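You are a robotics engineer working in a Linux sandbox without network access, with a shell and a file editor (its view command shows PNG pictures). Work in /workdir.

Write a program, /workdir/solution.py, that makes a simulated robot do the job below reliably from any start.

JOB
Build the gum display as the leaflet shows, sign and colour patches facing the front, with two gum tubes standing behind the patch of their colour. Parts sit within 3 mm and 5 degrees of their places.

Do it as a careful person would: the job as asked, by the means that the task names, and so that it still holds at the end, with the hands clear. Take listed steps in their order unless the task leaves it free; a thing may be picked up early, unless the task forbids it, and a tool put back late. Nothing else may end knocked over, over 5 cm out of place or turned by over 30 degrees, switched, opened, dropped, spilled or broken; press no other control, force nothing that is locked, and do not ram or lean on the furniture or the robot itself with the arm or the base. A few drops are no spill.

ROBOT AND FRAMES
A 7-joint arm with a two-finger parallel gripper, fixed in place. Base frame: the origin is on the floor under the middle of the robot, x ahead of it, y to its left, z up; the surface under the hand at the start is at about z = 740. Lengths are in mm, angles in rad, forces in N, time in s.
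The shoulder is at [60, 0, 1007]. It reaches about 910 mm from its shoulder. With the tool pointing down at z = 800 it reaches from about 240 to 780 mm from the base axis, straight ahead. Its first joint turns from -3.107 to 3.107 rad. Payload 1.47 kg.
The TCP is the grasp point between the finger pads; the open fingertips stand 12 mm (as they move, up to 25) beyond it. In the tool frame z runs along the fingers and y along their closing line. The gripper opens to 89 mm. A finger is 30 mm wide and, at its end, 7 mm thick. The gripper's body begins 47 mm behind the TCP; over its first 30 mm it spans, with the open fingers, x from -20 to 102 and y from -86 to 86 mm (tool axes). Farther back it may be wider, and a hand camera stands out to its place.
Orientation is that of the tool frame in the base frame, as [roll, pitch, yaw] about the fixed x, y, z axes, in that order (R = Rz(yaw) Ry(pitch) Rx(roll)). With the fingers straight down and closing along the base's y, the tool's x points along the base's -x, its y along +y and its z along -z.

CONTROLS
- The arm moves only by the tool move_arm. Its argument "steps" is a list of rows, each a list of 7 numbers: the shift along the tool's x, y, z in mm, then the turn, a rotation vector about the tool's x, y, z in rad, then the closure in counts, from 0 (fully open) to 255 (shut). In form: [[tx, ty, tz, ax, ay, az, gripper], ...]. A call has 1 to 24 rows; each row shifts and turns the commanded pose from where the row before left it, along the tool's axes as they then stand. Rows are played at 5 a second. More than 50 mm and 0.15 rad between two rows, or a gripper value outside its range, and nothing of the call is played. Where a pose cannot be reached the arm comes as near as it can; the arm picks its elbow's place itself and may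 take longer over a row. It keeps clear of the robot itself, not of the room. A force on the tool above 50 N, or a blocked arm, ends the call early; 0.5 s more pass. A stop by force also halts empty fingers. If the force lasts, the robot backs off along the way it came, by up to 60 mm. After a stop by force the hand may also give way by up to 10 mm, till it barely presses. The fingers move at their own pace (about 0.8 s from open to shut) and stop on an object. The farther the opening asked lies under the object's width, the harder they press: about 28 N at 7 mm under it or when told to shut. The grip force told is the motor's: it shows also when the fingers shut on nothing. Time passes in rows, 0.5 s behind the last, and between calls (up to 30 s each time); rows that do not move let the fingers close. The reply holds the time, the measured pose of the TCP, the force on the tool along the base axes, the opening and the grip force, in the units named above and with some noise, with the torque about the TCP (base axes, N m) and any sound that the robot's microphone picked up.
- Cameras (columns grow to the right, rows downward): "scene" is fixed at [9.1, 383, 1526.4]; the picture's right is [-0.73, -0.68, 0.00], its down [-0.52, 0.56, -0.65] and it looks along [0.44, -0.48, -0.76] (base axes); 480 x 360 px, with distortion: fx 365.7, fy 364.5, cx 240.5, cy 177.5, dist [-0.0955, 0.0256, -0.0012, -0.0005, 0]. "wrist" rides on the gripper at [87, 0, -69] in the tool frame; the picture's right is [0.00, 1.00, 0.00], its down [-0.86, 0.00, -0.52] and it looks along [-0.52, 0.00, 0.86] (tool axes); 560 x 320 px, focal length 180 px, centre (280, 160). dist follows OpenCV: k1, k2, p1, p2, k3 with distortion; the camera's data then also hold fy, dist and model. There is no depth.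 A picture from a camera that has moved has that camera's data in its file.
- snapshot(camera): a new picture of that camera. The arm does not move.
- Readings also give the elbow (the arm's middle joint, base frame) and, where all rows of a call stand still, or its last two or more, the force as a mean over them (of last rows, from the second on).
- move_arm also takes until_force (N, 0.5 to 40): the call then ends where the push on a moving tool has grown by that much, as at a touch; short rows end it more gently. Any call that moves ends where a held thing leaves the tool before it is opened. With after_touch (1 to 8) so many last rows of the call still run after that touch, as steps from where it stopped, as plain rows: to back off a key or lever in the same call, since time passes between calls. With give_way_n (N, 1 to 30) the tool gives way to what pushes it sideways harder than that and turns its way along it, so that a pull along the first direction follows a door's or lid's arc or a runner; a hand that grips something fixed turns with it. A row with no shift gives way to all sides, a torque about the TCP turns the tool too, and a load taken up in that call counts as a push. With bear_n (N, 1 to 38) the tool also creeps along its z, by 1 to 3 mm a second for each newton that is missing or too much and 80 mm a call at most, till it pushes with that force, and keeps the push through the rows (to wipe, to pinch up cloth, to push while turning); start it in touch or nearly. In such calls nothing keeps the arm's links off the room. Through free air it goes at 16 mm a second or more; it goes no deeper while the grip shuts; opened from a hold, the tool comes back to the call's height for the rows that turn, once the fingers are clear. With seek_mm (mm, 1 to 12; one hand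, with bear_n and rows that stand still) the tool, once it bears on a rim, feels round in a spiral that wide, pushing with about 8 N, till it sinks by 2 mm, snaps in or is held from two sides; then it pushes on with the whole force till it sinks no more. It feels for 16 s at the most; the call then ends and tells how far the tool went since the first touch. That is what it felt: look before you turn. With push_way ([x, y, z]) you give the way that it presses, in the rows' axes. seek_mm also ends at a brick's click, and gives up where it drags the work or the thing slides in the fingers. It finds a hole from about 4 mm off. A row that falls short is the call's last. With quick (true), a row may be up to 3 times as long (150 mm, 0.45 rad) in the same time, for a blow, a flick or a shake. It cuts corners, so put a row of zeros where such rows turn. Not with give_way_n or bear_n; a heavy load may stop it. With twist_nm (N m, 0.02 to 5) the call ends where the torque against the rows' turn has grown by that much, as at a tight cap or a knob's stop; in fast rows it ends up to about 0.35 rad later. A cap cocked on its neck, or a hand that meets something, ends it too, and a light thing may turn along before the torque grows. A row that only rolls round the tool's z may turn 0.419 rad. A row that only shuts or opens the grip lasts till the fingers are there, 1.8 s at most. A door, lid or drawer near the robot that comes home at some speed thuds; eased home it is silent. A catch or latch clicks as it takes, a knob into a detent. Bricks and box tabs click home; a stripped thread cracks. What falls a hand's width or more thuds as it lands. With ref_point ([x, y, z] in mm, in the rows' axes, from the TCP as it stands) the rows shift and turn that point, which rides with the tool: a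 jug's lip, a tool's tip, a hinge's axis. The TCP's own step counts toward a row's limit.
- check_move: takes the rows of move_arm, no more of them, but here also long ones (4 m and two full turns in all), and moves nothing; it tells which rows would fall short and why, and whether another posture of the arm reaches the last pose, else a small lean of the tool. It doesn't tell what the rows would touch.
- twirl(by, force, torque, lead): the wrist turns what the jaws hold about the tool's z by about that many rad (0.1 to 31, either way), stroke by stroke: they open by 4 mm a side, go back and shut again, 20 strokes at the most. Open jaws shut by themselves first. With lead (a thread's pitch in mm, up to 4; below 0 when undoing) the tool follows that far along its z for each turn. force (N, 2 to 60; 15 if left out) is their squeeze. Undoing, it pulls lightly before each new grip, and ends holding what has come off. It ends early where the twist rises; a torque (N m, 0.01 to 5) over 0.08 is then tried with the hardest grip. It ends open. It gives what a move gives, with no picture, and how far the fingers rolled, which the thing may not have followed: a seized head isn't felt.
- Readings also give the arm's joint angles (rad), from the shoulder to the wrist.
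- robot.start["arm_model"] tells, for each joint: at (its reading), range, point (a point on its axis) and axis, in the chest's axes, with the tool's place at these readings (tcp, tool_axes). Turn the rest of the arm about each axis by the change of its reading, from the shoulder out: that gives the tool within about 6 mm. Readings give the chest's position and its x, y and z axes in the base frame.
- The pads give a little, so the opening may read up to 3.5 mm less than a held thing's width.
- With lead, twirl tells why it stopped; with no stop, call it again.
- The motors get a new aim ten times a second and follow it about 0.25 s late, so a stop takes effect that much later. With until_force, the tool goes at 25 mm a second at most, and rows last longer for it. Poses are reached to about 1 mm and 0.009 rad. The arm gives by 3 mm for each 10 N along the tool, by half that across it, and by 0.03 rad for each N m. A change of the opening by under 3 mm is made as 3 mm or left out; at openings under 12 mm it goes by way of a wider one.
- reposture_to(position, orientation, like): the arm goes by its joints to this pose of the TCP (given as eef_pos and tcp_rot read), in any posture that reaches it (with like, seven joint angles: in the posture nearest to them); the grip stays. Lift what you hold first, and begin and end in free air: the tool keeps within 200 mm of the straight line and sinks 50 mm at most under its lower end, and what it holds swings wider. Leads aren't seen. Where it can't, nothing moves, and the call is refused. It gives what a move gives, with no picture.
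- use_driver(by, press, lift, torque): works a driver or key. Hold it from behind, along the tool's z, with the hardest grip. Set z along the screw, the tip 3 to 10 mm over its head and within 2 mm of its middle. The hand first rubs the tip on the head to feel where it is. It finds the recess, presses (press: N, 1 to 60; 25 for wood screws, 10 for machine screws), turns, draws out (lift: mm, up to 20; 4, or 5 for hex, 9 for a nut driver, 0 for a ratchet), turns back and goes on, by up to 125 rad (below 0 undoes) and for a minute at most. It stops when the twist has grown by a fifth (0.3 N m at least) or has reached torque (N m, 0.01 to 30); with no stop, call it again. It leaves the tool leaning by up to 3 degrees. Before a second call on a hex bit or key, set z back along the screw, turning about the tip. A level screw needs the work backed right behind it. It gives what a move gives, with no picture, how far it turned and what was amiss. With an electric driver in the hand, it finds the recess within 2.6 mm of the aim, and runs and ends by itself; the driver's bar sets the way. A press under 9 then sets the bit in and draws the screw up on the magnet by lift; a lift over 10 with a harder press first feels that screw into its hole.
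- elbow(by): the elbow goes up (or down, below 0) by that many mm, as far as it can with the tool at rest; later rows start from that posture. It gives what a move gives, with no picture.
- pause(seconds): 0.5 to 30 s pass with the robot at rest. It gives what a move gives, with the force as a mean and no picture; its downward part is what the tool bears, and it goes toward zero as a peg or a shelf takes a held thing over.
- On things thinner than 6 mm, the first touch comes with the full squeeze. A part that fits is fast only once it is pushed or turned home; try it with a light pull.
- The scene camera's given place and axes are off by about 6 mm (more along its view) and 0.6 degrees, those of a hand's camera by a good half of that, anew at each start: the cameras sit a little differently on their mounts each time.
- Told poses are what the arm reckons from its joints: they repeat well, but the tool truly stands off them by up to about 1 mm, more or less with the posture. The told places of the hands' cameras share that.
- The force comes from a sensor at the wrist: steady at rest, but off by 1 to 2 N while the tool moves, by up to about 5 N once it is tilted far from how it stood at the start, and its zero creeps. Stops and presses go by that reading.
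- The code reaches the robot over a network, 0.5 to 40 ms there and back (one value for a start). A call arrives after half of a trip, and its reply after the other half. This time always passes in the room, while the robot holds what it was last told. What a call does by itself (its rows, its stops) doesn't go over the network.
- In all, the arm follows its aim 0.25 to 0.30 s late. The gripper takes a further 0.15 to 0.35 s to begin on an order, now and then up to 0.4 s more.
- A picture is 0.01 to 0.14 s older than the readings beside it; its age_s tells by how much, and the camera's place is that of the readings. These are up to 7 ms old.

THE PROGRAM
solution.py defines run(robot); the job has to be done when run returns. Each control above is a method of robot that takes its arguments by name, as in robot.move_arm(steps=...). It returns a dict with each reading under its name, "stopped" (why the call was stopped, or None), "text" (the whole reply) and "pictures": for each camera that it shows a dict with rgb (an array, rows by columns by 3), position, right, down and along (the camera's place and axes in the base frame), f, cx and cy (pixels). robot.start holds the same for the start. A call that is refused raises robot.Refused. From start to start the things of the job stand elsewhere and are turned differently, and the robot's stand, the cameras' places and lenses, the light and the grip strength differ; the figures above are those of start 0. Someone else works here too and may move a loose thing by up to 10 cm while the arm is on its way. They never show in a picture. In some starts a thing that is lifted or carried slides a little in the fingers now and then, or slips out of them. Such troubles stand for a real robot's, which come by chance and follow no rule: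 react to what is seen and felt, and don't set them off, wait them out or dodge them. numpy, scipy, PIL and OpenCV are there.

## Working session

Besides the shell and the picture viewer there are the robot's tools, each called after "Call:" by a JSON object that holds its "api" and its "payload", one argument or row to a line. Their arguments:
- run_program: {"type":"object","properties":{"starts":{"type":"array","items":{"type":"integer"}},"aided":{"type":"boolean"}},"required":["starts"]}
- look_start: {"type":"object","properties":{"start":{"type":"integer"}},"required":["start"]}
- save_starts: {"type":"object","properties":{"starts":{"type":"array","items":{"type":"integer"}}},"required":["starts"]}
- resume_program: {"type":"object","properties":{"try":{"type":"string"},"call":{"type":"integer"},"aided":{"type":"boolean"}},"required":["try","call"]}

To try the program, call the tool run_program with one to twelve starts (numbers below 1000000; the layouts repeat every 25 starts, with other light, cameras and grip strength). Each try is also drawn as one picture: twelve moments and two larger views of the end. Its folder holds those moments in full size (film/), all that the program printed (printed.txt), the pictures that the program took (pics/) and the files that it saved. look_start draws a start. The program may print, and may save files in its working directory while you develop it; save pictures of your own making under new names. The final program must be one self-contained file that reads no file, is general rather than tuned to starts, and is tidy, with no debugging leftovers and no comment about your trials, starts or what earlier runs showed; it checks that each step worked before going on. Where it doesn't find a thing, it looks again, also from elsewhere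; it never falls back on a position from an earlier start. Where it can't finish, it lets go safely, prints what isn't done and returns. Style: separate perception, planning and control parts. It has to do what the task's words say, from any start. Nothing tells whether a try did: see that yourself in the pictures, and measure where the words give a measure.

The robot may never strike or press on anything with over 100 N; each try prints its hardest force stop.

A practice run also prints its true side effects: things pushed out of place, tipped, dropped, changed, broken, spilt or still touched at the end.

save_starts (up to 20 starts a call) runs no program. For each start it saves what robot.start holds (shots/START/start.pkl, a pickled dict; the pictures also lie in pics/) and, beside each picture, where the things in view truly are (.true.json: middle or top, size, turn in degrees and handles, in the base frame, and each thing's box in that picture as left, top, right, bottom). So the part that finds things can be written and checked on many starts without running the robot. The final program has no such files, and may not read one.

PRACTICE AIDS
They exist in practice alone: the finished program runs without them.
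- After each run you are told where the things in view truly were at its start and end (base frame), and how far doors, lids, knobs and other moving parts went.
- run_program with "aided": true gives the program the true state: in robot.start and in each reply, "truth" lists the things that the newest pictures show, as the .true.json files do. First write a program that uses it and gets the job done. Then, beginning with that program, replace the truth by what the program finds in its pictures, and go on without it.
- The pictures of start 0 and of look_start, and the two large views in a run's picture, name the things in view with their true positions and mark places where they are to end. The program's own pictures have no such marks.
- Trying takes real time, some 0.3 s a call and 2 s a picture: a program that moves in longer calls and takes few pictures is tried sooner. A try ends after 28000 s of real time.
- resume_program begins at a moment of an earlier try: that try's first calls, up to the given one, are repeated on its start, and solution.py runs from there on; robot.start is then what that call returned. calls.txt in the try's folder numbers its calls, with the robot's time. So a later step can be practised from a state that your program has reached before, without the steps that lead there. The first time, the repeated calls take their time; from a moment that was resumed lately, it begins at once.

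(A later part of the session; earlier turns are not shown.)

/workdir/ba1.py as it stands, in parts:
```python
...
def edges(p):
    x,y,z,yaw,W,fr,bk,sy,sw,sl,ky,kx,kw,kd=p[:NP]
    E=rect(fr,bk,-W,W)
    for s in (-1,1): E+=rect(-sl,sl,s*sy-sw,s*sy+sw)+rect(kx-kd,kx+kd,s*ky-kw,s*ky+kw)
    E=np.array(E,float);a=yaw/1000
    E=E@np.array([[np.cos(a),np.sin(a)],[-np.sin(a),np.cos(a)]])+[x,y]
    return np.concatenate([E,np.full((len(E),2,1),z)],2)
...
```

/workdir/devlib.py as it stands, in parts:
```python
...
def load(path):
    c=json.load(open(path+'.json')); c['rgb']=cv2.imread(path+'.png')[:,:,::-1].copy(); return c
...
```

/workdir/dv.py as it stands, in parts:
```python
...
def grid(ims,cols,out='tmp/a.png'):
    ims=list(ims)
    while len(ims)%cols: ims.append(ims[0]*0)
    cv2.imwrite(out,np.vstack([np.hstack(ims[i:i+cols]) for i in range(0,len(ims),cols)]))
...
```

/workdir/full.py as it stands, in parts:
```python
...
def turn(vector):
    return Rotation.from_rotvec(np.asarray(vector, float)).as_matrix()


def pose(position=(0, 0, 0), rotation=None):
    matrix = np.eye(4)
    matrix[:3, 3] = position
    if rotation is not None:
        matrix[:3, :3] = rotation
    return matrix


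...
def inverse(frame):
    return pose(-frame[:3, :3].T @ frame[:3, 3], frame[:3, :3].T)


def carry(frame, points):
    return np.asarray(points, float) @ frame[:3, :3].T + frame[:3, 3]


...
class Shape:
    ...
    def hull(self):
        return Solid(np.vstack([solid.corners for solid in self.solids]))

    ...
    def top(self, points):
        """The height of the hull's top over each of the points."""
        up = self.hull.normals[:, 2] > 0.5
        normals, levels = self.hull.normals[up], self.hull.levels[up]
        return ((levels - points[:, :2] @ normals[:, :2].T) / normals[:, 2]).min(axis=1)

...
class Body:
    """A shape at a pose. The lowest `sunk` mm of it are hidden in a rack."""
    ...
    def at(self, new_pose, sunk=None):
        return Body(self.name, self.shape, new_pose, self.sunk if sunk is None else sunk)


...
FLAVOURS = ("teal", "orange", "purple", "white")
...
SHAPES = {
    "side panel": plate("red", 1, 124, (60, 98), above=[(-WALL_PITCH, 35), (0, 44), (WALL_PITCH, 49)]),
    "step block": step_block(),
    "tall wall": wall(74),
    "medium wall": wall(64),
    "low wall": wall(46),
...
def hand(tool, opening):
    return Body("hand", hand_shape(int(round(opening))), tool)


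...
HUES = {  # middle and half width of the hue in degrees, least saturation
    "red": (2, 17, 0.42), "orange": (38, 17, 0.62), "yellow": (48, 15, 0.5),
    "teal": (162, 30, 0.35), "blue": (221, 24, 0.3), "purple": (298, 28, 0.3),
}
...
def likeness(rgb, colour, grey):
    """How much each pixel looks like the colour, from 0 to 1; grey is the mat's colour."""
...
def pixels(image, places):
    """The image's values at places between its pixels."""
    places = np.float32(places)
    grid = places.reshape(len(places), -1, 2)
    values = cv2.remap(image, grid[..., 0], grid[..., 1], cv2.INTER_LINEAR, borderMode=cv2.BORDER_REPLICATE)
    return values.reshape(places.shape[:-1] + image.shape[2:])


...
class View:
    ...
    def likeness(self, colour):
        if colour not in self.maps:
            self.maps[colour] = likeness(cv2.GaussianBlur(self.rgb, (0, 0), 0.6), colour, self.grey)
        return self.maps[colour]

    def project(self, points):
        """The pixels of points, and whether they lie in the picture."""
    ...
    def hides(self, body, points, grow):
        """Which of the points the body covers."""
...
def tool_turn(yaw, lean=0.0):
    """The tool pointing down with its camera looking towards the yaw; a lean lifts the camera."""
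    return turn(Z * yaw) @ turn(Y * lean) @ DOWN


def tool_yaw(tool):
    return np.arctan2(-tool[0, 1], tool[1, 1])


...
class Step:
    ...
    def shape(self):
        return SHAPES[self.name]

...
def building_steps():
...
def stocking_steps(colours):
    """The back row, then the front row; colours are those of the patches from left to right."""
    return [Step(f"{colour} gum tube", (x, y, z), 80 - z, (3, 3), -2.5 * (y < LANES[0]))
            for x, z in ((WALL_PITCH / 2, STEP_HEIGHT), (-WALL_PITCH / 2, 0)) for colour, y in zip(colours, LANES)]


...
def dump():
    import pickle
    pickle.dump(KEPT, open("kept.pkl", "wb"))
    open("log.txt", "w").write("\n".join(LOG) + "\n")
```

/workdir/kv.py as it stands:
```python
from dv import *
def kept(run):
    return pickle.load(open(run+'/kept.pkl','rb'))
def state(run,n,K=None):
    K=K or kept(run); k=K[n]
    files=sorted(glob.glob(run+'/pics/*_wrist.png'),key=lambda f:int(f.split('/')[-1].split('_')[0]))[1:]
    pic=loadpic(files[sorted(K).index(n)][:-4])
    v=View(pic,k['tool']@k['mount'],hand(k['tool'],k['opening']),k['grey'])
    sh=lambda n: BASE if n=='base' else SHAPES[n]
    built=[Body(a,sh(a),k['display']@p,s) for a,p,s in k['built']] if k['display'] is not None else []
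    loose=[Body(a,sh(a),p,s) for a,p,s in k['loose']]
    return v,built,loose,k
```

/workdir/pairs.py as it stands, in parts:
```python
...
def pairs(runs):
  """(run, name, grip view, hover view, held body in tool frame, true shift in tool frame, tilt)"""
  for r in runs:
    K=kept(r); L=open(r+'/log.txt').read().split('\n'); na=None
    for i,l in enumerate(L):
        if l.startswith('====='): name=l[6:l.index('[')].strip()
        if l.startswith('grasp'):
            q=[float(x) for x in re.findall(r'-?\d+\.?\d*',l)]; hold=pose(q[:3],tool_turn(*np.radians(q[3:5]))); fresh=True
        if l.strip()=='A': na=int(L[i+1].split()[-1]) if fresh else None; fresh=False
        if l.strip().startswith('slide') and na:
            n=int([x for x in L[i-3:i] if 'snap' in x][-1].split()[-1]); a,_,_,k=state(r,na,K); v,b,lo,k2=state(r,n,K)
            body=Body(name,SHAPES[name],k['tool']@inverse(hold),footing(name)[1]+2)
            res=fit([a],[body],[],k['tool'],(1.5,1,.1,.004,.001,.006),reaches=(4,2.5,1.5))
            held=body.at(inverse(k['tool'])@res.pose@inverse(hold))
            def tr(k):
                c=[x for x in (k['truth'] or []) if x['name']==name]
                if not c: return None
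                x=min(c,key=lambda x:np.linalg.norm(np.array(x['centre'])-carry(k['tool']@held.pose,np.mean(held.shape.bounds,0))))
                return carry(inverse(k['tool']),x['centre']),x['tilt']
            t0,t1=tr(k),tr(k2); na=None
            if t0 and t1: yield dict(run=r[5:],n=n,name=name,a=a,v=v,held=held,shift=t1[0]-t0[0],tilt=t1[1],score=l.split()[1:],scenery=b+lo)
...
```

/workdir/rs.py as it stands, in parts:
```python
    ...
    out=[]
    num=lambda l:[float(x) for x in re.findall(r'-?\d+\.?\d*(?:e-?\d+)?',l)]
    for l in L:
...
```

View /workdir/tmp/a.png

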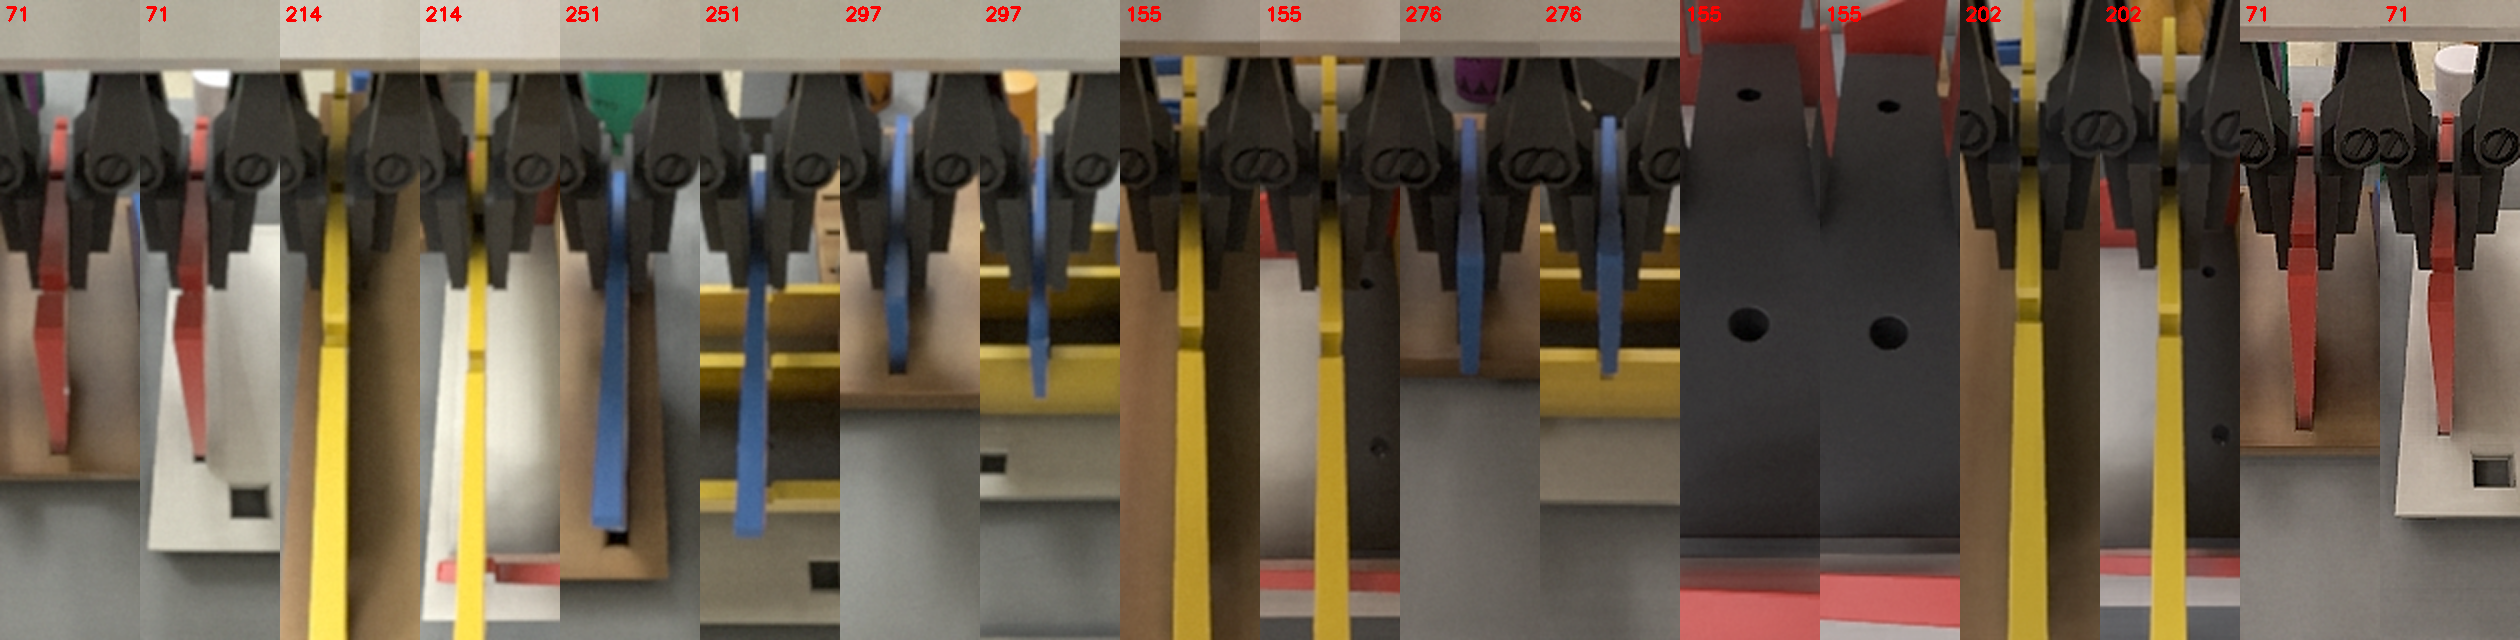

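```bash
cd /workdir && export OMP_NUM_THREADS=1 OPENBLAS_NUM_THREADS=1 && python - <<'E'
from pairs import *
P=list(pairs([r for r in sorted(glob.glob('runs/024_*')) if 'start6' not in r]))
for p in P:
    for w in (p['a'],p['v']): w.maps={}; w.__dict__.pop('tones',None); w.rgb=np.uint8(w.rgb); w.hand=Body('hand',None,w.hand.pose)
    p['scenery']=None; p['held'].shape=None
pickle.dump(P,open('tmp/pairs.pkl','wb'))
E
cat > t_sl.py <<'E'
from kv import *
def slide_of(before, after, held):
    """How far a held body has slid down in the fingers between two views: the shift that best matches its crosswise edges."""
    table, tool = held.shape.samples, before.hand.pose
    body = held.at(tool @ held.pose)
    points = carry(body.pose, table["point"])
    sight = carry(inverse(body.pose), before.eye) - table["point"]
    shown = np.maximum(*((table[face] * sight).sum(axis=1) for face in ("face", "other_face"))) > 0
    middle = np.abs(carry(held.pose, table["point"])[:, 1]) < 1.5
    crosswise = np.abs(table["tangent"] @ held.pose[1, :3]) > 0.9
    points = points[shown & middle & crosswise & (table["point"][:, 2] > held.sunk)]
    points = points[before.project(points)[1] & ~before.hides(body, points, -0.05)]
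    slides, across = np.arange(-2, 30, 0.25), np.arange(-4, 4.1, 0.5)[:, None] * (0, 1)

    def profiles(view, places):
        slope = np.linalg.norm(gaussian_filter1d(view.tones, 0.7, axis=0, order=1), axis=2)
        strength = pixels(slope / (slope + K), places[..., None, :] + across)
        return strength - strength.mean(axis=-1, keepdims=True)

    old = profiles(before, before.project(points)[0])
    new = profiles(after, before.project(points - slides[:, None, None] * Z)[0])
    match = (old * new).sum(axis=(1, 2)) / np.sqrt((old ** 2).sum() * (new ** 2).sum(axis=(1, 2)) + 1e-6)
    return slides, match, len(points)
P=pickle.load(open('tmp/pairs.pkl','rb'))
for p in P:
    for w in (p['a'],p['v']): w.rgb=np.float32(w.rgb)
    p['held'].shape=SHAPES[p['name']]
if __name__=='__main__':
  for K in (10,25):
    bad=0; lo=[]
    for p in P:
        s,m,n=slide_of(p['a'],p['v'],p['held']); b=m.argmax(); far=np.abs(s-s[b])>3
        t=p['shift'][2]; lo.append(m[b])
        if abs(s[b]-t)>1.3 or t>2 or m[b]<.6 or m[b]-m[far].max()<.15: print(p['run'][4:],p['n'],p['name'],'true %.1f est %.2f m %.2f second %.2f@%.0f n %d'%(t,s[b],m[b],m[far].max(),s[far][m[far].argmax()],n))
    print(K,np.percentile(lo,[0,10,50]))
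E
python t_sl.py
```

```text
start10 358 header sign true 0.6 est 1.75 m 0.86 second 0.81@-2 n 3
start16 214 low wall true 16.0 est 15.00 m 0.42 second 0.32@1 n 22
start16 251 lane divider true 3.3 est 0.25 m 0.31 second 0.21@24 n 5
start16 297 lane divider true 21.2 est 22.25 m 0.68 second 0.62@9 n 4
start23 155 medium wall true 3.0 est 2.75 m 0.69 second 0.42@15 n 18
start23 227 lane divider true 0.7 est 0.50 m 0.85 second 0.71@16 n 5
start23 276 lane divider true 0.1 est 0.50 m 0.76 second 0.65@27 n 4
start23 364 lane divider true 0.2 est 0.25 m 0.54 second 0.43@12 n 4
start23 480 header sign true 0.3 est 27.50 m 0.90 second 0.89@24 n 2
start23 503 teal gum tube true 0.1 est -0.25 m 0.82 second 0.73@17 n 6
start4 155 step block true 3.8 est 4.00 m 0.93 second 0.65@21 n 8
start4 202 medium wall true 6.0 est 6.25 m 0.79 second 0.46@17 n 19
start4 327 lane divider true -0.1 est 0.00 m 0.81 second 0.71@9 n 2
start4 394 header sign true -0.2 est -0.50 m 0.93 second 0.80@3 n 3
start4 437 orange gum tube true -0.5 est 1.00 m 0.92 second 0.30@14 n 6
start4 510 teal gum tube true 5.0 est 6.25 m 0.76 second 0.59@14 n 8
start9 71 side panel true 5.0 est 5.75 m 0.65 second 0.53@30 n 33
start9 291 lane divider true -0.1 est 29.75 m 0.71 second 0.70@0 n 2
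start9 319 lane divider true -0.0 est 24.75 m 0.73 second 0.71@0 n 2
10 [0.31 0.7  0.87]
start10 358 header sign true 0.6 est 0.50 m 0.88 second 0.84@4 n 3
start16 214 low wall true 16.0 est 15.00 m 0.44 second 0.35@1 n 22
start16 251 lane divider true 3.3 est 0.25 m 0.28 second 0.15@24 n 5
start16 297 lane divider true 21.2 est 8.50 m 0.72 second 0.71@22 n 4
start23 155 medium wall true 3.0 est 2.75 m 0.74 second 0.45@15 n 18
start23 227 lane divider true 0.7 est 0.50 m 0.77 second 0.66@16 n 5
start23 276 lane divider true 0.1 est 0.50 m 0.75 second 0.61@27 n 4
start23 364 lane divider true 0.2 est 0.25 m 0.52 second 0.43@12 n 4
start23 480 header sign true 0.3 est 27.50 m 0.92 second 0.92@24 n 2
start23 503 teal gum tube true 0.1 est -0.25 m 0.87 second 0.73@17 n 6
start4 155 step block true 3.8 est 4.00 m 0.95 second 0.63@21 n 8
start4 202 medium wall true 6.0 est 6.25 m 0.81 second 0.47@17 n 19
start4 327 lane divider true -0.1 est 0.25 m 0.78 second 0.71@9 n 2
start4 394 header sign true -0.2 est -0.50 m 0.94 second 0.83@3 n 3
start4 437 orange gum tube true -0.5 est 1.00 m 0.95 second 0.31@14 n 6
start4 510 teal gum tube true 5.0 est 6.50 m 0.83 second 0.68@14 n 8
start9 71 side panel true 5.0 est 5.75 m 0.72 second 0.48@30 n 33
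start9 291 lane divider true -0.1 est 0.00 m 0.71 second 0.68@30 n 2
start9 319 lane divider true -0.0 est 24.75 m 0.74 second 0.62@0 n 2
25 [0.28 0.71 0.88]
```

```bash
cd /workdir && export OMP_NUM_THREADS=1 OPENBLAS_NUM_THREADS=1 && cat > t_sl2.py <<'E'
from t_sl import *
def slide_of(before, after, held):
    table, tool = held.shape.samples, before.hand.pose
    body = held.at(tool @ held.pose)
    sight = carry(inverse(body.pose), before.eye) - table["point"]
    shown = np.maximum(*((table[face] * sight).sum(axis=1) for face in ("face", "other_face"))) > 0
    crosswise = (np.abs(table["tangent"] @ held.pose[1, :3]) > 0.98) & (table["rank"] == 0)
    points = carry(body.pose, table["point"][shown & crosswise & (table["point"][:, 2] > held.sunk)])
    points = points[before.project(points)[1] & ~before.hides(body, points, -0.05)]
    slides, across = np.arange(-1, 30, 0.25), np.arange(-4, 4.1, 0.5)[:, None] * (0, 1)

    def profiles(view, places):
        slope = np.linalg.norm(gaussian_filter1d(gaussian_filter1d(view.tones,1,axis=1), 0.7, axis=0, order=1), axis=2)
        line = places[..., None, :] + across
        strength = pixels(slope / (slope + K), line)
        return strength - strength.mean(axis=-1, keepdims=True), pixels(view.likeness(held.shape.colour), line)

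    old,c0 = profiles(before, before.project(points)[0])
    new,c1 = profiles(after, before.project(points - slides[:, None, None] * Z)[0])
    match = (old * new).sum(axis=(1, 2)) / np.sqrt((old ** 2).sum() * (new ** 2).sum(axis=(1, 2)) + 1e-6)
    match -= W*((c1-c0)**2).mean(axis=(1,2)) + 0.004*slides
    return slides, match, len(points)
for K,W in ((10,1),(10,2.5)):
    bad=0; lo=[]
    for p in P:
        s,m,n=slide_of(p['a'],p['v'],p['held']); b=m.argmax(); far=np.abs(s-s[b])>3
        t=p['shift'][2]; lo.append(m[b])
        if abs(s[b]-t)>1.3 or t>2 or m[b]<.5 or m[b]-m[far].max()<.15: print(p['run'][4:],p['n'],p['name'],'true %.1f est %.2f m %.2f second %.2f@%.0f n %d'%(t,s[b],m[b],m[far].max(),s[far][m[far].argmax()],n))
    print(K,W,np.percentile(lo,[0,10,50]))
E
python t_sl2.py
```

```text
start10 123 step block true -0.0 est -1.00 m 0.64 second 0.62@2 n 1
start10 358 header sign true 0.6 est 2.75 m 0.79 second 0.76@6 n 1
start16 137 step block true 0.2 est 1.00 m 0.80 second 0.74@4 n 1
start16 214 low wall true 16.0 est 1.00 m 0.43 second 0.28@15 n 10
start16 251 lane divider true 3.3 est 0.25 m 0.23 second -0.24@24 n 2
start16 297 lane divider true 21.2 est 22.25 m 0.51 second 0.30@1 n 2
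start23 155 medium wall true 3.0 est 2.75 m 0.63 second 0.25@15 n 9
start23 364 lane divider true 0.2 est 4.00 m 0.63 second 0.48@11 n 2
start23 480 header sign true 0.3 est 17.75 m 0.37 second 0.36@21 n 1
start4 155 step block true 3.8 est -1.00 m 0.82 second 0.81@2 n 1
start4 202 medium wall true 6.0 est 6.25 m 0.59 second 0.25@17 n 7
start4 327 lane divider true -0.1 est 0.00 m 0.78 second 0.75@24 n 1
start4 437 orange gum tube true -0.5 est 1.00 m 0.82 second -0.01@14 n 4
start4 510 teal gum tube true 5.0 est 6.50 m 0.72 second 0.34@14 n 4
start9 71 side panel true 5.0 est 5.75 m 0.57 second 0.27@30 n 11
start9 291 lane divider true -0.1 est 19.50 m 0.77 second 0.72@0 n 1
start9 319 lane divider true -0.0 est 0.25 m 0.71 second 0.66@25 n 1
10 1 [0.23 0.58 0.8 ]
start10 123 step block true -0.0 est -1.00 m 0.39 second 0.37@2 n 1
start10 147 tall wall true 0.3 est -0.25 m 0.49 second 0.14@11 n 7
start10 172 medium wall true 0.1 est 0.00 m 0.48 second 0.27@10 n 7
start10 358 header sign true 0.6 est 3.50 m 0.60 second 0.58@7 n 1
start16 137 step block true 0.2 est 2.25 m 0.62 second 0.55@-1 n 1
start16 214 low wall true 16.0 est 1.00 m 0.43 second 0.18@15 n 10
start16 251 lane divider true 3.3 est 0.25 m -0.10 second -1.02@4 n 2
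start16 297 lane divider true 21.2 est 22.25 m 0.49 second -0.11@1 n 2
start23 155 medium wall true 3.0 est 2.75 m 0.56 second 0.11@15 n 9
start23 276 lane divider true 0.1 est 0.00 m 0.35 second -0.41@16 n 2
start23 364 lane divider true 0.2 est 4.00 m 0.63 second 0.48@11 n 2
start23 409 sign post true 0.9 est -0.50 m 0.69 second -0.42@7 n 5
start23 480 header sign true 0.3 est 17.75 m -0.28 second -0.28@21 n 1
start4 155 step block true 3.8 est -1.00 m 0.63 second 0.61@2 n 1
start4 202 medium wall true 6.0 est 6.25 m 0.38 second 0.12@17 n 7
start4 327 lane divider true -0.1 est 0.00 m 0.78 second 0.75@24 n 1
start4 437 orange gum tube true -0.5 est 1.25 m 0.69 second -0.19@14 n 4
start4 510 teal gum tube true 5.0 est 6.50 m 0.68 second 0.09@14 n 4
start9 71 side panel true 5.0 est 5.75 m 0.54 second 0.08@30 n 11
start9 160 step block true 0.1 est -1.00 m 0.50 second 0.07@2 n 1
start9 209 medium wall true -0.1 est 9.50 m 0.30 second 0.29@-0 n 7
start9 291 lane divider true -0.1 est 19.50 m 0.77 second 0.72@0 n 1
start9 319 lane divider true -0.0 est 0.25 m 0.71 second 0.66@25 n 1
10 2.5 [-0.28  0.48  0.74]
```

```bash
cd /workdir && export OMP_NUM_THREADS=1 OPENBLAS_NUM_THREADS=1 && cat > t_sl2.py <<'E'
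from t_sl import *
def slide_of(before, after, held):
    table, tool = held.shape.samples, before.hand.pose
    body = held.at(tool @ held.pose)
    sight = carry(inverse(body.pose), before.eye) - table["point"]
    shown = np.maximum(*((table[face] * sight).sum(axis=1) for face in ("face", "other_face"))) > 0
    middle = np.abs(carry(held.pose, table["point"])[:, 1]) < 2.5
    crosswise = np.abs(table["tangent"] @ held.pose[1, :3]) > 0.9
    points = carry(body.pose, table["point"][shown & middle & crosswise & (table["point"][:, 2] > held.sunk) & (table["margin"] > 1.2)])
    points = points[before.project(points)[1] & ~before.hides(body, points, -0.05)]
    slides, across = np.arange(-1, 30, 0.25), np.arange(-4, 4.1, 0.5)[:, None] * (0, 1)

    def profiles(view, places):
        slope = np.linalg.norm(gaussian_filter1d(view.tones, 0.7, axis=0, order=1), axis=2)
        strength = pixels(slope / (slope + K), places[..., None, :] + across)
        return strength - strength.mean(axis=-1, keepdims=True)

    old = profiles(before, before.project(points)[0])
    new = profiles(after, before.project(points - slides[:, None, None] * Z)[0])
    match = (old * new).sum(axis=(1, 2)) / np.sqrt((old ** 2).sum() * (new ** 2).sum(axis=(1, 2)) + 1e-6)
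    like=after.likeness(held.shape.colour)
    rows=np.arange(320-44)
    col=[]
    for s in slides:
        c=before.project(carry(body.pose,held.shape.hull.corners)-s*Z)[0]
        m=np.zeros(like.shape,np.uint8); cv2.fillConvexPoly(m,cv2.convexHull(np.int32(np.clip(c,-3000,3000)*16)),255,cv2.LINE_AA,4)
        col.append(m[:276]/255.)
    col=np.array(col); band=(col.max(0)>0)
    wid=col.sum(2).max(0)
    core=np.zeros_like(band)
    for r in np.flatnonzero(wid>0):
        k=col[:,r].sum(0); cc=(k*np.arange(560)).sum()/k.sum(); core[r,int(round(cc))-1:int(round(cc))+2]=1
    fill=((col*core*(like[:276]-.4)).sum((1,2)))/3
    fill-=fill.max()
    return slides, match+W*np.maximum(fill,-20)*(held.shape.colour in HUES)-.003*slides, len(points)
for K,W in ((10,0.03),(10,.1)):
    bad=0; lo=[]
    for p in P:
        s,m,n=slide_of(p['a'],p['v'],p['held']); b=m.argmax(); far=np.abs(s-s[b])>3
        t=p['shift'][2]; lo.append(m[b])
        if abs(s[b]-t)>1.3 or t>2 or m[b]<.5 or m[b]-m[far].max()<.15: print(p['run'][4:],p['n'],p['name'],'true %.1f est %.2f m %.2f second %.2f@%.0f n %d'%(t,s[b],m[b],m[far].max(),s[far][m[far].argmax()],n))
    print(K,W,np.percentile(lo,[0,10,50]))
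ims=[]
for p in P:
    if (p['run'][4:],p['n']) in (('start9',291),('start9',319),('start4',327),('start23',364),('start23',480),('start10',358),('start4',394)):
        for w in (p['a'],p['v']):
            im=cv2.resize(np.uint8(255*(w.rgb[:,245:315,::-1]/255)**.8),None,fx=2,fy=2,interpolation=cv2.INTER_CUBIC)[::-1,::-1].copy()
            cv2.putText(im,str(p['n']),(5,20),0,.6,(0,0,255),2); ims.append(im)
grid(ims,len(ims))
E
python t_sl2.py
```

```text
start10 358 header sign true 0.6 est 0.25 m 0.98 second 0.95@4 n 1
start16 214 low wall true 16.0 est 0.75 m 0.39 second 0.36@14 n 30
start16 251 lane divider true 3.3 est 0.00 m 0.38 second -0.09@24 n 6
start16 297 lane divider true 21.2 est 22.25 m 0.66 second 0.33@9 n 6
start23 155 medium wall true 3.0 est 2.75 m 0.69 second 0.37@15 n 27
start23 364 lane divider true 0.2 est -0.25 m 0.36 second 0.22@4 n 6
start23 480 header sign true 0.3 est 21.25 m 0.81 second 0.81@18 n 1
start4 155 step block true 3.8 est 4.00 m 0.93 second 0.58@21 n 10
start4 202 medium wall true 6.0 est 6.25 m 0.71 second 0.40@17 n 21
start4 437 orange gum tube true -0.5 est 1.00 m 0.91 second 0.08@8 n 10
start4 510 teal gum tube true 5.0 est 6.25 m 0.74 second 0.42@14 n 8
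start9 71 side panel true 5.0 est 5.75 m 0.59 second 0.25@2 n 33
10 0.03 [0.36 0.68 0.84]
start10 358 header sign true 0.6 est 0.25 m 0.98 second 0.95@4 n 1
start16 214 low wall true 16.0 est 0.75 m 0.39 second 0.36@14 n 30
start16 251 lane divider true 3.3 est -0.25 m 0.38 second -0.34@3 n 6
start16 297 lane divider true 21.2 est 22.25 m 0.65 second -0.12@16 n 6
start23 155 medium wall true 3.0 est 2.75 m 0.69 second 0.37@15 n 27
start23 364 lane divider true 0.2 est -0.25 m 0.31 second -0.09@4 n 6
start23 480 header sign true 0.3 est 21.25 m 0.81 second 0.81@18 n 1
start4 155 step block true 3.8 est 4.00 m 0.93 second 0.58@21 n 10
start4 202 medium wall true 6.0 est 6.25 m 0.71 second 0.40@17 n 21
start4 437 orange gum tube true -0.5 est 1.00 m 0.90 second -0.12@7 n 10
start4 510 teal gum tube true 5.0 est 6.25 m 0.74 second 0.11@14 n 8
start9 71 side panel true 5.0 est 5.50 m 0.51 second 0.21@2 n 33
10 0.1 [0.31 0.65 0.82]
```

View /workdir/tmp/a.png

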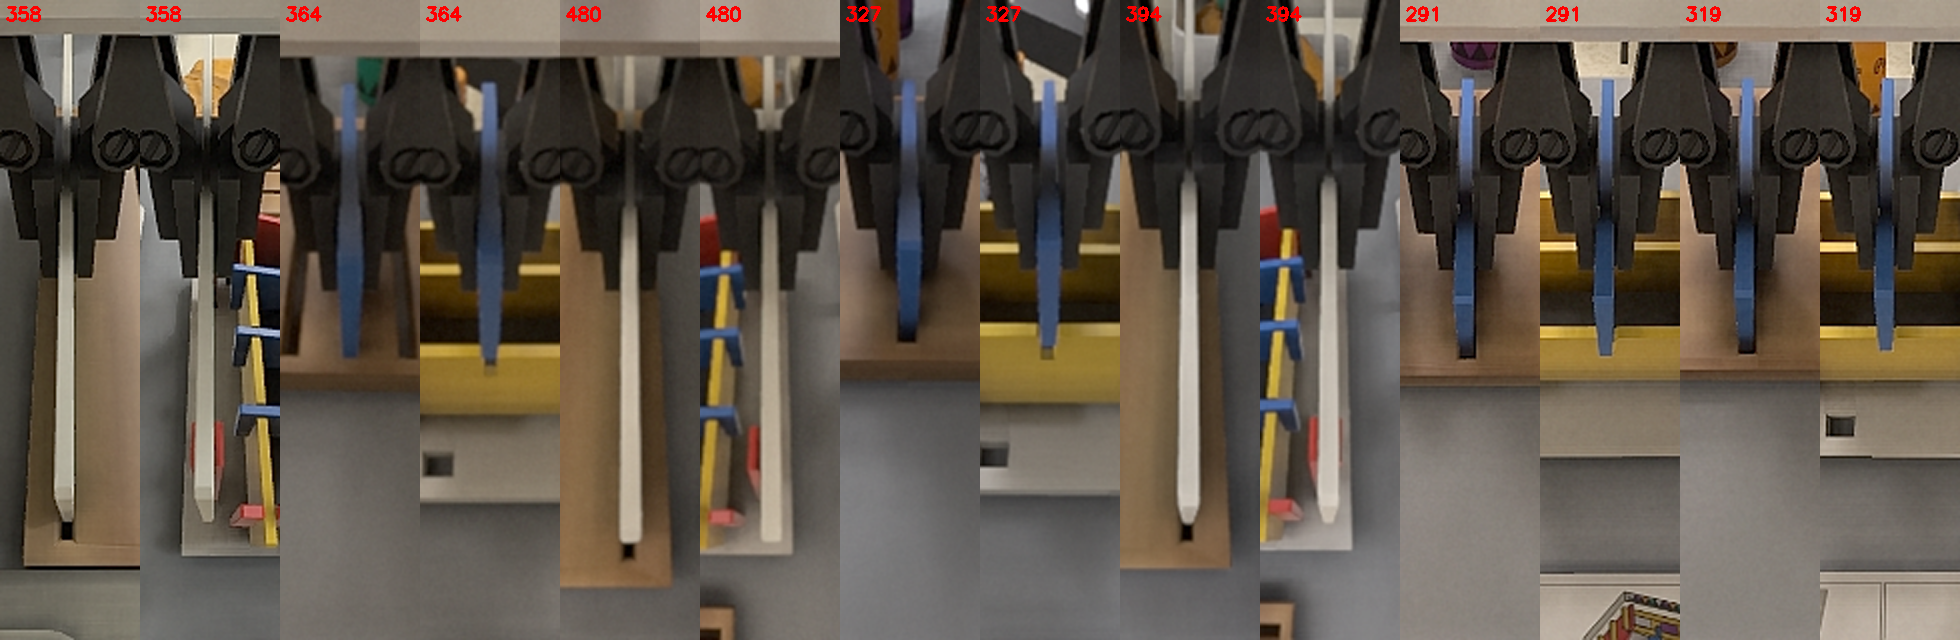

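```bash
cd /workdir && export OMP_NUM_THREADS=1 OPENBLAS_NUM_THREADS=1 && cat > t_sl3.py <<'E'
from t_sl import *
def slide_of(before, after, held):
    body, colour = held.at(before.hand.pose @ held.pose), held.shape.colour
    along, across = held.pose[0, :3] * (1, 1, 0), held.pose[1, :3] * (1, 1, 0)
    length, width = (np.abs(held.shape.hull.corners @ axis).max() for axis in (along, across))
    ticks, sides = np.arange(-length - 6, length + 6, 0.5), np.linspace(-1, 1, 11) * min(width + 1.5, 6)
    grid = ticks[:, None, None] * along + sides[:, None] * across
    grid[..., 2] = held.shape.top(grid.reshape(-1, 3)).reshape(grid.shape[:2])
    slides = np.arange(-1, 30, 0.25)
    points = carry(body.pose, grid)
    places, shown = before.project(points - slides[:, None, None, None] * Z)
    start, first = before.project(points)
    shown &= first
    free = shown * (pixels(cv2.dilate(before.open_pixels,np.ones((13,13))), places) * pixels(cv2.dilate(before.open_pixels,np.ones((13,13))), start)+(np.abs(sides)<0.3*sides[-1])).clip(0,1)
    def features(view, places):
        tones = pixels(view.tones, places)[..., 3:8, :].mean(axis=-2)
        slope = np.linalg.norm(gaussian_filter1d(tones, 1.2, axis=-2, order=1), axis=-1)
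        slope = slope / (slope + K)
        return slope - gaussian_filter1d(slope, 8, axis=-1), pixels(view.likeness(colour), places)
    (old, c0), (new, c1) = features(before, start), features(after, places)
    w = shown[..., 5]
    match = (old * new * w).sum(axis=1) / np.sqrt((old ** 2*w).sum(axis=1) * (new ** 2*w).sum(axis=1) + 1e-6)
    diff = ((c1 - c0) ** 2 * free).sum(axis=(1, 2)) / free.sum(axis=(1, 2))
    return slides, match - W * (diff-diff.min()) * (colour in HUES)-.003*slides, 0
for K,W in ((4,5),(4,15),(10,10)):
    bad=0; lo=[]
    for p in P:
        s,m,n=slide_of(p['a'],p['v'],p['held']); b=m.argmax(); far=np.abs(s-s[b])>3
        t=p['shift'][2]; lo.append(m[b])
        if abs(s[b]-t)>1.3 or t>2 or m[b]<.3 or m[b]-m[far].max()<.15: print(p['run'][4:],p['n'],p['name'],'true %.1f est %.2f m %.2f second %.2f@%.0f n %d'%(t,s[b],m[b],m[far].max(),s[far][m[far].argmax()],n))
    print(K,W,np.percentile(lo,[0,10,50]))
E
python t_sl3.py
```

```text
Traceback (most recent call last):
  File "/workdir/t_sl3.py", line 28, in <module>
    s,m,n=slide_of(p['a'],p['v'],p['held']); b=m.argmax(); far=np.abs(s-s[b])>3
          ~~~~~~~~^^^^^^^^^^^^^^^^^^^^^^^^^
  File "/workdir/t_sl3.py", line 14, in slide_of
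    free = shown * (pixels(cv2.dilate(before.open_pixels,np.ones((13,13))), places) * pixels(cv2.dilate(before.open_pixels,np.ones((13,13))), start)+(np.abs(sides)<0.3*sides[-1])).clip(0,1)
                                      ^^^^^^^^^^^^^^^^^^
  File "/workdir/full.py", line 511, in open_pixels
    for solid in self.hand.shape.solids[:-3] if self.hand else ():
                 ^^^^^^^^^^^^^^^^^^^^^^
AttributeError: 'NoneType' object has no attribute 'solids'
```

```bash
cd /workdir && export OMP_NUM_THREADS=1 OPENBLAS_NUM_THREADS=1 && sed -i "s/^    p\['held'\].shape=SHAPES\[p\['name'\]\]/    p['held'].shape=SHAPES[p['name']]; p['a'].hand=hand(p['a'].hand.pose,2*p['held'].shape.bounds[1][GRIPS[p['name'].split()[-1]].axis])/" t_sl.py && python t_sl3.py
```

```text
start16 214 low wall true 16.0 est 15.50 m 0.30 second 0.13@12 n 0
start16 251 lane divider true 3.3 est -0.25 m 0.41 second 0.31@4 n 0
start16 297 lane divider true 21.2 est 22.00 m 0.33 second -0.07@19 n 0
start23 155 medium wall true 3.0 est 2.50 m 0.53 second 0.09@21 n 0
start23 227 lane divider true 0.7 est 0.75 m 0.55 second 0.43@5 n 0
start23 276 lane divider true 0.1 est -0.75 m 0.19 second -0.13@2 n 0
start23 480 header sign true 0.3 est 24.00 m 0.38 second 0.38@-0 n 0
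start4 155 step block true 3.8 est 4.00 m 0.80 second 0.26@20 n 0
start4 202 medium wall true 6.0 est 6.25 m 0.61 second 0.10@24 n 0
start4 394 header sign true -0.2 est 0.25 m 0.26 second 0.14@4 n 0
start4 510 teal gum tube true 5.0 est 6.50 m 0.65 second -0.16@14 n 0
start9 71 side panel true 5.0 est 5.75 m 0.19 second -0.01@23 n 0
4 5 [0.19 0.4  0.7 ]
start16 214 low wall true 16.0 est 15.50 m 0.15 second 0.04@20 n 0
start16 251 lane divider true 3.3 est 0.25 m 0.40 second 0.20@4 n 0
start16 297 lane divider true 21.2 est 22.50 m 0.29 second -0.52@19 n 0
start23 155 medium wall true 3.0 est 2.75 m 0.49 second 0.05@20 n 0
start23 202 low wall true 0.0 est 0.00 m 0.06 second 0.01@16 n 0
start23 227 lane divider true 0.7 est 1.00 m 0.51 second 0.43@5 n 0
start23 276 lane divider true 0.1 est -1.00 m 0.17 second -0.56@2 n 0
start23 480 header sign true 0.3 est 24.00 m 0.38 second 0.38@-0 n 0
start23 528 orange gum tube true 0.2 est 1.75 m 0.45 second -0.58@5 n 0
start4 155 step block true 3.8 est 4.00 m 0.80 second 0.26@20 n 0
start4 202 medium wall true 6.0 est 6.25 m 0.58 second 0.07@24 n 0
start4 262 low wall true 0.2 est 0.00 m 0.27 second 0.07@11 n 0
start4 394 header sign true -0.2 est 0.25 m 0.26 second 0.14@4 n 0
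start4 437 orange gum tube true -0.5 est 1.50 m 0.51 second -0.81@5 n 0
start4 510 teal gum tube true 5.0 est 6.75 m 0.56 second -0.76@4 n 0
start9 71 side panel true 5.0 est 5.75 m 0.19 second -0.34@10 n 0
4 15 [0.06 0.33 0.67]
start16 214 low wall true 16.0 est 15.50 m 0.22 second 0.04@12 n 0
start16 251 lane divider true 3.3 est 0.00 m 0.52 second 0.37@4 n 0
start16 297 lane divider true 21.2 est 22.25 m 0.31 second -0.33@19 n 0
start23 155 medium wall true 3.0 est 2.75 m 0.61 second 0.10@16 n 0
start23 227 lane divider true 0.7 est 1.00 m 0.55 second 0.50@5 n 0
start23 276 lane divider true 0.1 est -1.00 m 0.14 second -0.23@2 n 0
start23 480 header sign true 0.3 est 24.75 m 0.53 second 0.52@-0 n 0
start4 155 step block true 3.8 est 4.00 m 0.85 second 0.33@20 n 0
start4 202 medium wall true 6.0 est 6.25 m 0.65 second 0.07@18 n 0
start4 394 header sign true -0.2 est 0.00 m 0.18 second 0.09@3 n 0
start4 437 orange gum tube true -0.5 est 1.25 m 0.64 second -0.59@8 n 0
start4 510 teal gum tube true 5.0 est 6.50 m 0.67 second -0.60@14 n 0
start9 71 side panel true 5.0 est 5.75 m 0.29 second -0.14@10 n 0
10 10 [0.14 0.42 0.72]
```

```bash
cd /workdir && export OMP_NUM_THREADS=1 OPENBLAS_NUM_THREADS=1 && cat > t_e.py <<'E'
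from kv import *
import re,sys,collections
num=lambda l:[float(x) for x in re.findall(r'-?\d+\.?\d*(?:e-?\d+)?',l)]
R=collections.defaultdict(list)
for r in sys.argv[1:]:
    K=kept(r); L=open(r+'/log.txt').read().split('\n'); ks=sorted(K)
    blocks='\n'.join(L).split('=====')[1:]
    for b in blocks:
        l=b.split('\n'); name=l[0][:l[0].index('[')].strip(); place=np.array(num(l[0][l[0].index('['):])[:3])
        if 'DROPPED' in b or 'REGRIP' in b or 'staged' in b: continue
        try:
            i=[i for i,x in enumerate(l) if x.strip().startswith('gap')][0]
        except IndexError: continue
        n=int([x for x in l[:i] if 'snap' in x][-1].split()[-1]); n2=int([x for x in l[i:] if 'snap' in x][0].split()[-1])
        mid=np.mean(SHAPES[name].bounds,0)
        D=K[n2]['display']; A=D[:3,:3]
        def tr(k,p):
            c=[np.array(x['centre']) for x in (k['truth'] or []) if x['name']==name]
            return min(c,key=lambda x:np.linalg.norm(x-p)) if c else np.full(3,np.nan)
        goal=carry(D,place+mid); t2=tr(K[n2],goal); t1=tr(K[n],goal+60*Z)
        g=num(l[i]); 
        # tool at stop relative to seat is known; believed part position at hover:
        q=num([x for x in l if x.startswith('grasp')][-1]); hold=pose(q[:3],tool_turn(*np.radians(q[3:5])))
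        h=[num(x) for x in l[:i] if x.strip().startswith('held')]
        bel=carry(K[n]['tool']@inverse(hold),mid)+sum(np.array(x[:3]) for x in h)@turn(Z*tool_yaw(K[n]['tool'])).T
        R[name.split()[-1]+('f' if place[0]<0 and 'tube' in name else '')].append(np.r_[((bel-t1)@A)[:2],((goal-t2)@A)[:2]])
        if 'panel' in name: print(r[9:],R['panel'][-1],g[0],q[3:5],h[0][:2],h[-1][:2])
for k,v in R.items():
    v=np.array(v); v=v[np.abs(v).max(1)<8]; d=v[:,:2]-v[:,2:]
    print(k,len(v),'held err',v[:,:2].mean(0),'goal err',v[:,2:].mean(0),'net',-d.mean(0),'sd',d.std(0))
E
python t_e.py runs/024_start{4,9,10,16,23}
```

```text
start4 [-0.16  0.82 -0.46  0.84] 0.79 [180.0, 0.0] [0.27, -0.28] [-0.0, 0.01]
start4 [-0.25  0.27 -0.12  0.16] 11.22 [180.0, 0.0] [0.32, -0.19] [0.0, 0.07]
start9 [-1.73  0.49  0.09  0.07] 18.3 [180.0, 0.0] [1.11, 0.16] [0.05, 0.01]
start9 [-0.2   0.83 -0.98  0.21] 0.31 [180.0, 17.19] [0.12, 0.07] [-0.09, 0.05]
start10 [-0.79  0.36  1.22  1.64] 12.96 [180.0, 0.0] [1.29, -0.03] [0.06, 0.04]
start10 [-0.81  0.51 -0.18 -0.3 ] 11.37 [180.0, 8.59] [0.44, -0.18] [0.02, -0.03]
start16 [-0.79  0.27 -0.49  0.2 ] 0.03 [180.0, 0.0] [-0.77, -0.51] [0.36, 0.58]
start16 [ 0.52 -0.53 -0.54 -0.83] 0.4 [180.0, 0.0] [-1.56, -0.4] [-0.06, 1.04]
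start23 [0.56 0.36 0.17 0.82] 12.12 [180.0, 0.0] [-0.3, -0.05] [0.07, 0.13]
start23 [ 0.78  0.27  1.4  -0.22] 11.89 [180.0, 0.0] [0.26, -0.2] [-0.05, 0.31]
panel 10 held err [-0.29  0.37] goal err [0.01 0.26] net [ 0.3  -0.11] sd [0.97 0.58]
wall 12 held err [0.36 0.53] goal err [0.32 0.55] net [-0.04  0.02] sd [0.31 0.73]
divider 12 held err [-0.01  0.37] goal err [-0.35  0.62] net [-0.34  0.25] sd [1.23 0.54]
post 6 held err [-0.47  0.39] goal err [-0.77  0.32] net [-0.3  -0.07] sd [0.75 0.36]
sign 3 held err [ 0.27 -0.44] goal err [-0.11 -0.51] net [-0.38 -0.06] sd [0.32 0.78]
tube 8 held err [0.56 0.36] goal err [1.08 0.23] net [ 0.51 -0.12] sd [0.74 0.53]
tubef 8 held err [0.27 0.36] goal err [0.32 0.21] net [ 0.05 -0.14] sd [0.76 0.57]
block 2 held err [ 0.71 -0.02] goal err [0.75 0.14] net [0.04 0.15] sd [0.08 1.  ]
```

```bash
cd /workdir && export OMP_NUM_THREADS=1 OPENBLAS_NUM_THREADS=1 && cat > t_f.py <<'E'
from kv import *
import sys
def final(r):
    K=kept(r); T={}
    last=sorted(K)[-1]; D=K[last]['display']; inv=inverse(D)
    steps=building_steps()+stocking_steps(FLAVOURS)
    got={}
    for n in sorted(K)[-6:]:
        for x in K[n]['truth'] or []:
            for i,s in enumerate(steps):
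                g=np.array(s.place)+np.mean(s.shape.bounds,0)
                e=carry(inv,x['centre'])-g
                if x['name']==s.name and np.linalg.norm(e)<15: got[i]=(e,x['tilt'])
    ref=np.mean([got[i][0] for i in got if i<9],0)
    print(r[5:],'ref',ref,' '.join('%s(%.1f,%.1f,%.1f)%s'%(steps[i].name.split()[-1][:3],*(got[i][0]-ref),'t%d'%got[i][1] if got[i][1] else '') for i in sorted(got) if i>=11 or np.abs(got[i][0]-ref).max()>1.2))
for r in sys.argv[1:]: final(r)
E
python t_f.py runs/024_start{4,9,10,23}; awk '/===== purple gum tube \[ *24/,/===== teal gum tube \[-24/' runs/024_start23/log.txt | cut -c1-200
```

```text
024_start4 ref [-0.15 -0.79  0.1 ] sig(0.1,0.4,-0.0) tub(-1.8,1.2,-0.0) tub(-1.0,2.7,-0.0) tub(0.9,1.0,-0.0) tub(-0.3,0.5,-0.0)
024_start9 ref [-0.07 -0.24  1.71] blo(1.2,0.2,-0.0) sig(0.1,0.5,-0.0) tub(-1.3,0.4,-0.0) tub(0.4,2.6,-0.0) tub(-1.4,1.5,-0.0) tub(-0.4,1.6,-0.0)
024_start10 ref [-0.64  0.1   0.37] sig(0.1,-1.3,-0.0) tub(-1.5,-0.3,-0.0) tub(-2.3,-0.2,-0.0) tub(-0.9,0.4,-0.0) tub(-1.0,-0.1,-0.0)
024_start23 ref [ 0.1  -0.48 -0.12] sig(0.6,-0.1,-0.0) tub(-1.1,-0.6,-0.0) tub(-1.1,0.2,-0.0) tub(0.9,0.1,-0.0) tub(-1.2,0.2,-0.0)
===== purple gum tube [ 24.   -23.75  28.  ] call 541
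grasp [-4.84  0.   83.88] [180.    11.46] [ 2.2  11.65]
   snap 544
   see purple gum tube [ 0.06 -0.15 -0.01  0.22 -0.34  0.  ] 0.95 40 41 [0.94 0.95 0.95]
   see orange gum tube [ 0.18 -0.58 -0.01  0.23 -0.33 -0.  ] 0.9 42 45 [0.88 0.89 0.91]
   see white gum tube [-0.28 -0.49 -0.    0.39 -0.37  0.  ] 0.86 36 39 [0.82 0.89 0.9 ]
   see teal gum tube [ 0.78 -0.97 -0.01  0.59 -0.    0.  ] 0.81 19 22 [0.88 0.79 0.83]
   see purple gum tube [ 0.12 -0.78 -0.01  0.65 -0.54 -0.  ] 0.86 52 57 [0.81 0.89 0.9 ]
   see white gum tube [ 0.04 -1.42  0.    0.22  0.17 -0.  ] 0.86 36 39 [0.94 0.82 0.9 ]
   at grasp [ 0.06 -0.04 -0.31  2.44 -5.34 -5.35]
   closed 34.8 27.6 [-0.3, 0.2, -0.2]
   A
   snap 548
   held [-0.55  0.12 -0.01 -0.23 -0.4   0.02] 0.6 33
   snap 553
   display [0.06 0.14 0.  ] -0.75 0.76 648
   slide 0.05 11.84
   held [-0.28 -0.04 -0.05  0.45 -4.45 -0.  ] 0.56 40
   stopped: 560 stopped in row 10: touch [484.1 386.6 883.9] [-0.3, 0.0, 0.3] 34.8
   gap 0.47 [-0.3, 0.0, 0.3] [ 1.62 -0.07 -0.15  0.72 -5.51  3.2 ]
   SHIFT [-1.05 -1.15  0.  ]
   snap 566
   display [0.04 0.21 0.  ] 0.55 0.77 681
   placed [-2.47  0.26 -0.37  1.79 -4.17  0.01] 0.82 39 [0.94 0.78 0.85]
   SET RIGHT [-2.47  0.26] -0.56
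===== white gum tube [ 24.   -71.25  28.  ] call 566
grasp [-4.84  0.   83.88] [180.    11.46] [ 2.2 15. ]
   snap 569
   see white gum tube [ 0.14 -0.   -0.01 -0.03 -0.46 -0.  ] 0.95 40 41 [0.94 0.95 0.95]
   see teal gum tube [ 0.76  0.75 -0.02  0.9  -0.1   0.  ] 0.94 62 64 [0.93 0.94 0.95]
   see white gum tube [-0.12  0.16 -0.01  0.19 -0.37  0.  ] 0.78 25 29 [0.72 0.91 0.84]
   at grasp [ 0.14 -0.38 -0.34 -0.13 -1.45 -2.16]
   closed 35.1 28.0 [-0.6, 0.5, -0.1]
   A
   snap 573
   held [-0.73 -0.15 -0.01  1.73 -0.43 -0.03] 0.55 28
   snap 578
   display [-0.4  -0.24  0.  ] -0.79 0.83 644
   slide 0.25 8.48
   held [ 0.2   0.48  0.03 -0.32  2.49  0.06] 0.75 53
   stopped: 582 stopped in row 10: touch [516.8 353.3 883.5] [0.0, 0.1, 0.0] 35.1
   gap 0.04 [0.0, 0.1, 0.0] [ 0.36 -0.77  0.03 -0.79  7.51 -1.21]
   snap 586
   display [0.22 0.06 0.  ] 0.15 0.79 643
   placed [-2.48  0.54  0.02 -0.2  -0.09 -0.  ] 0.92 43 [0.94 0.91 0.94]
   SET RIGHT [-2.48  0.54] -0.84
===== teal gum tube [-24.    71.25   0.  ] call 586
```

```bash
cd /workdir && export OMP_NUM_THREADS=1 OPENBLAS_NUM_THREADS=1
python - <<'E'
from kv import *
ims=[]
for run in ('runs/024_start9','runs/024_start23'):
  K=kept(run); seen=set()
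  for n in sorted(K):
    if K[n]['grey'] is None: continue
    v,b,l,k=state(run,n,K)
    for t in l:
        if 'tube' in t.name and t.name not in seen:
            d=t.position+38*Z-v.eye; dist=np.linalg.norm(d)
            P=np.array([t.position+z*Z for z in (0,38,76)]); p,ok=v.project(P)
            side=t.position+np.array([[0,0,10],[0,0,40]])
            if ok.all() and dist<210 and -d[2]/dist<.8 and not any(v.hides(o,side,3).any() for o in l+b+[v.hand] if o is not t):
                seen.add(t.name); c=np.int32(p[1]); im=np.pad(v.rgb,((60,60),(60,60),(0,0)))[c[1]+5:c[1]+115,c[0]+10:c[0]+110]
                ims.append(cv2.resize(np.uint8(im[::-1,::-1,::-1]),None,fx=3.5,fy=3.5,interpolation=cv2.INTER_CUBIC))
grid(ims,4)
E
```

```text
(no output)
```

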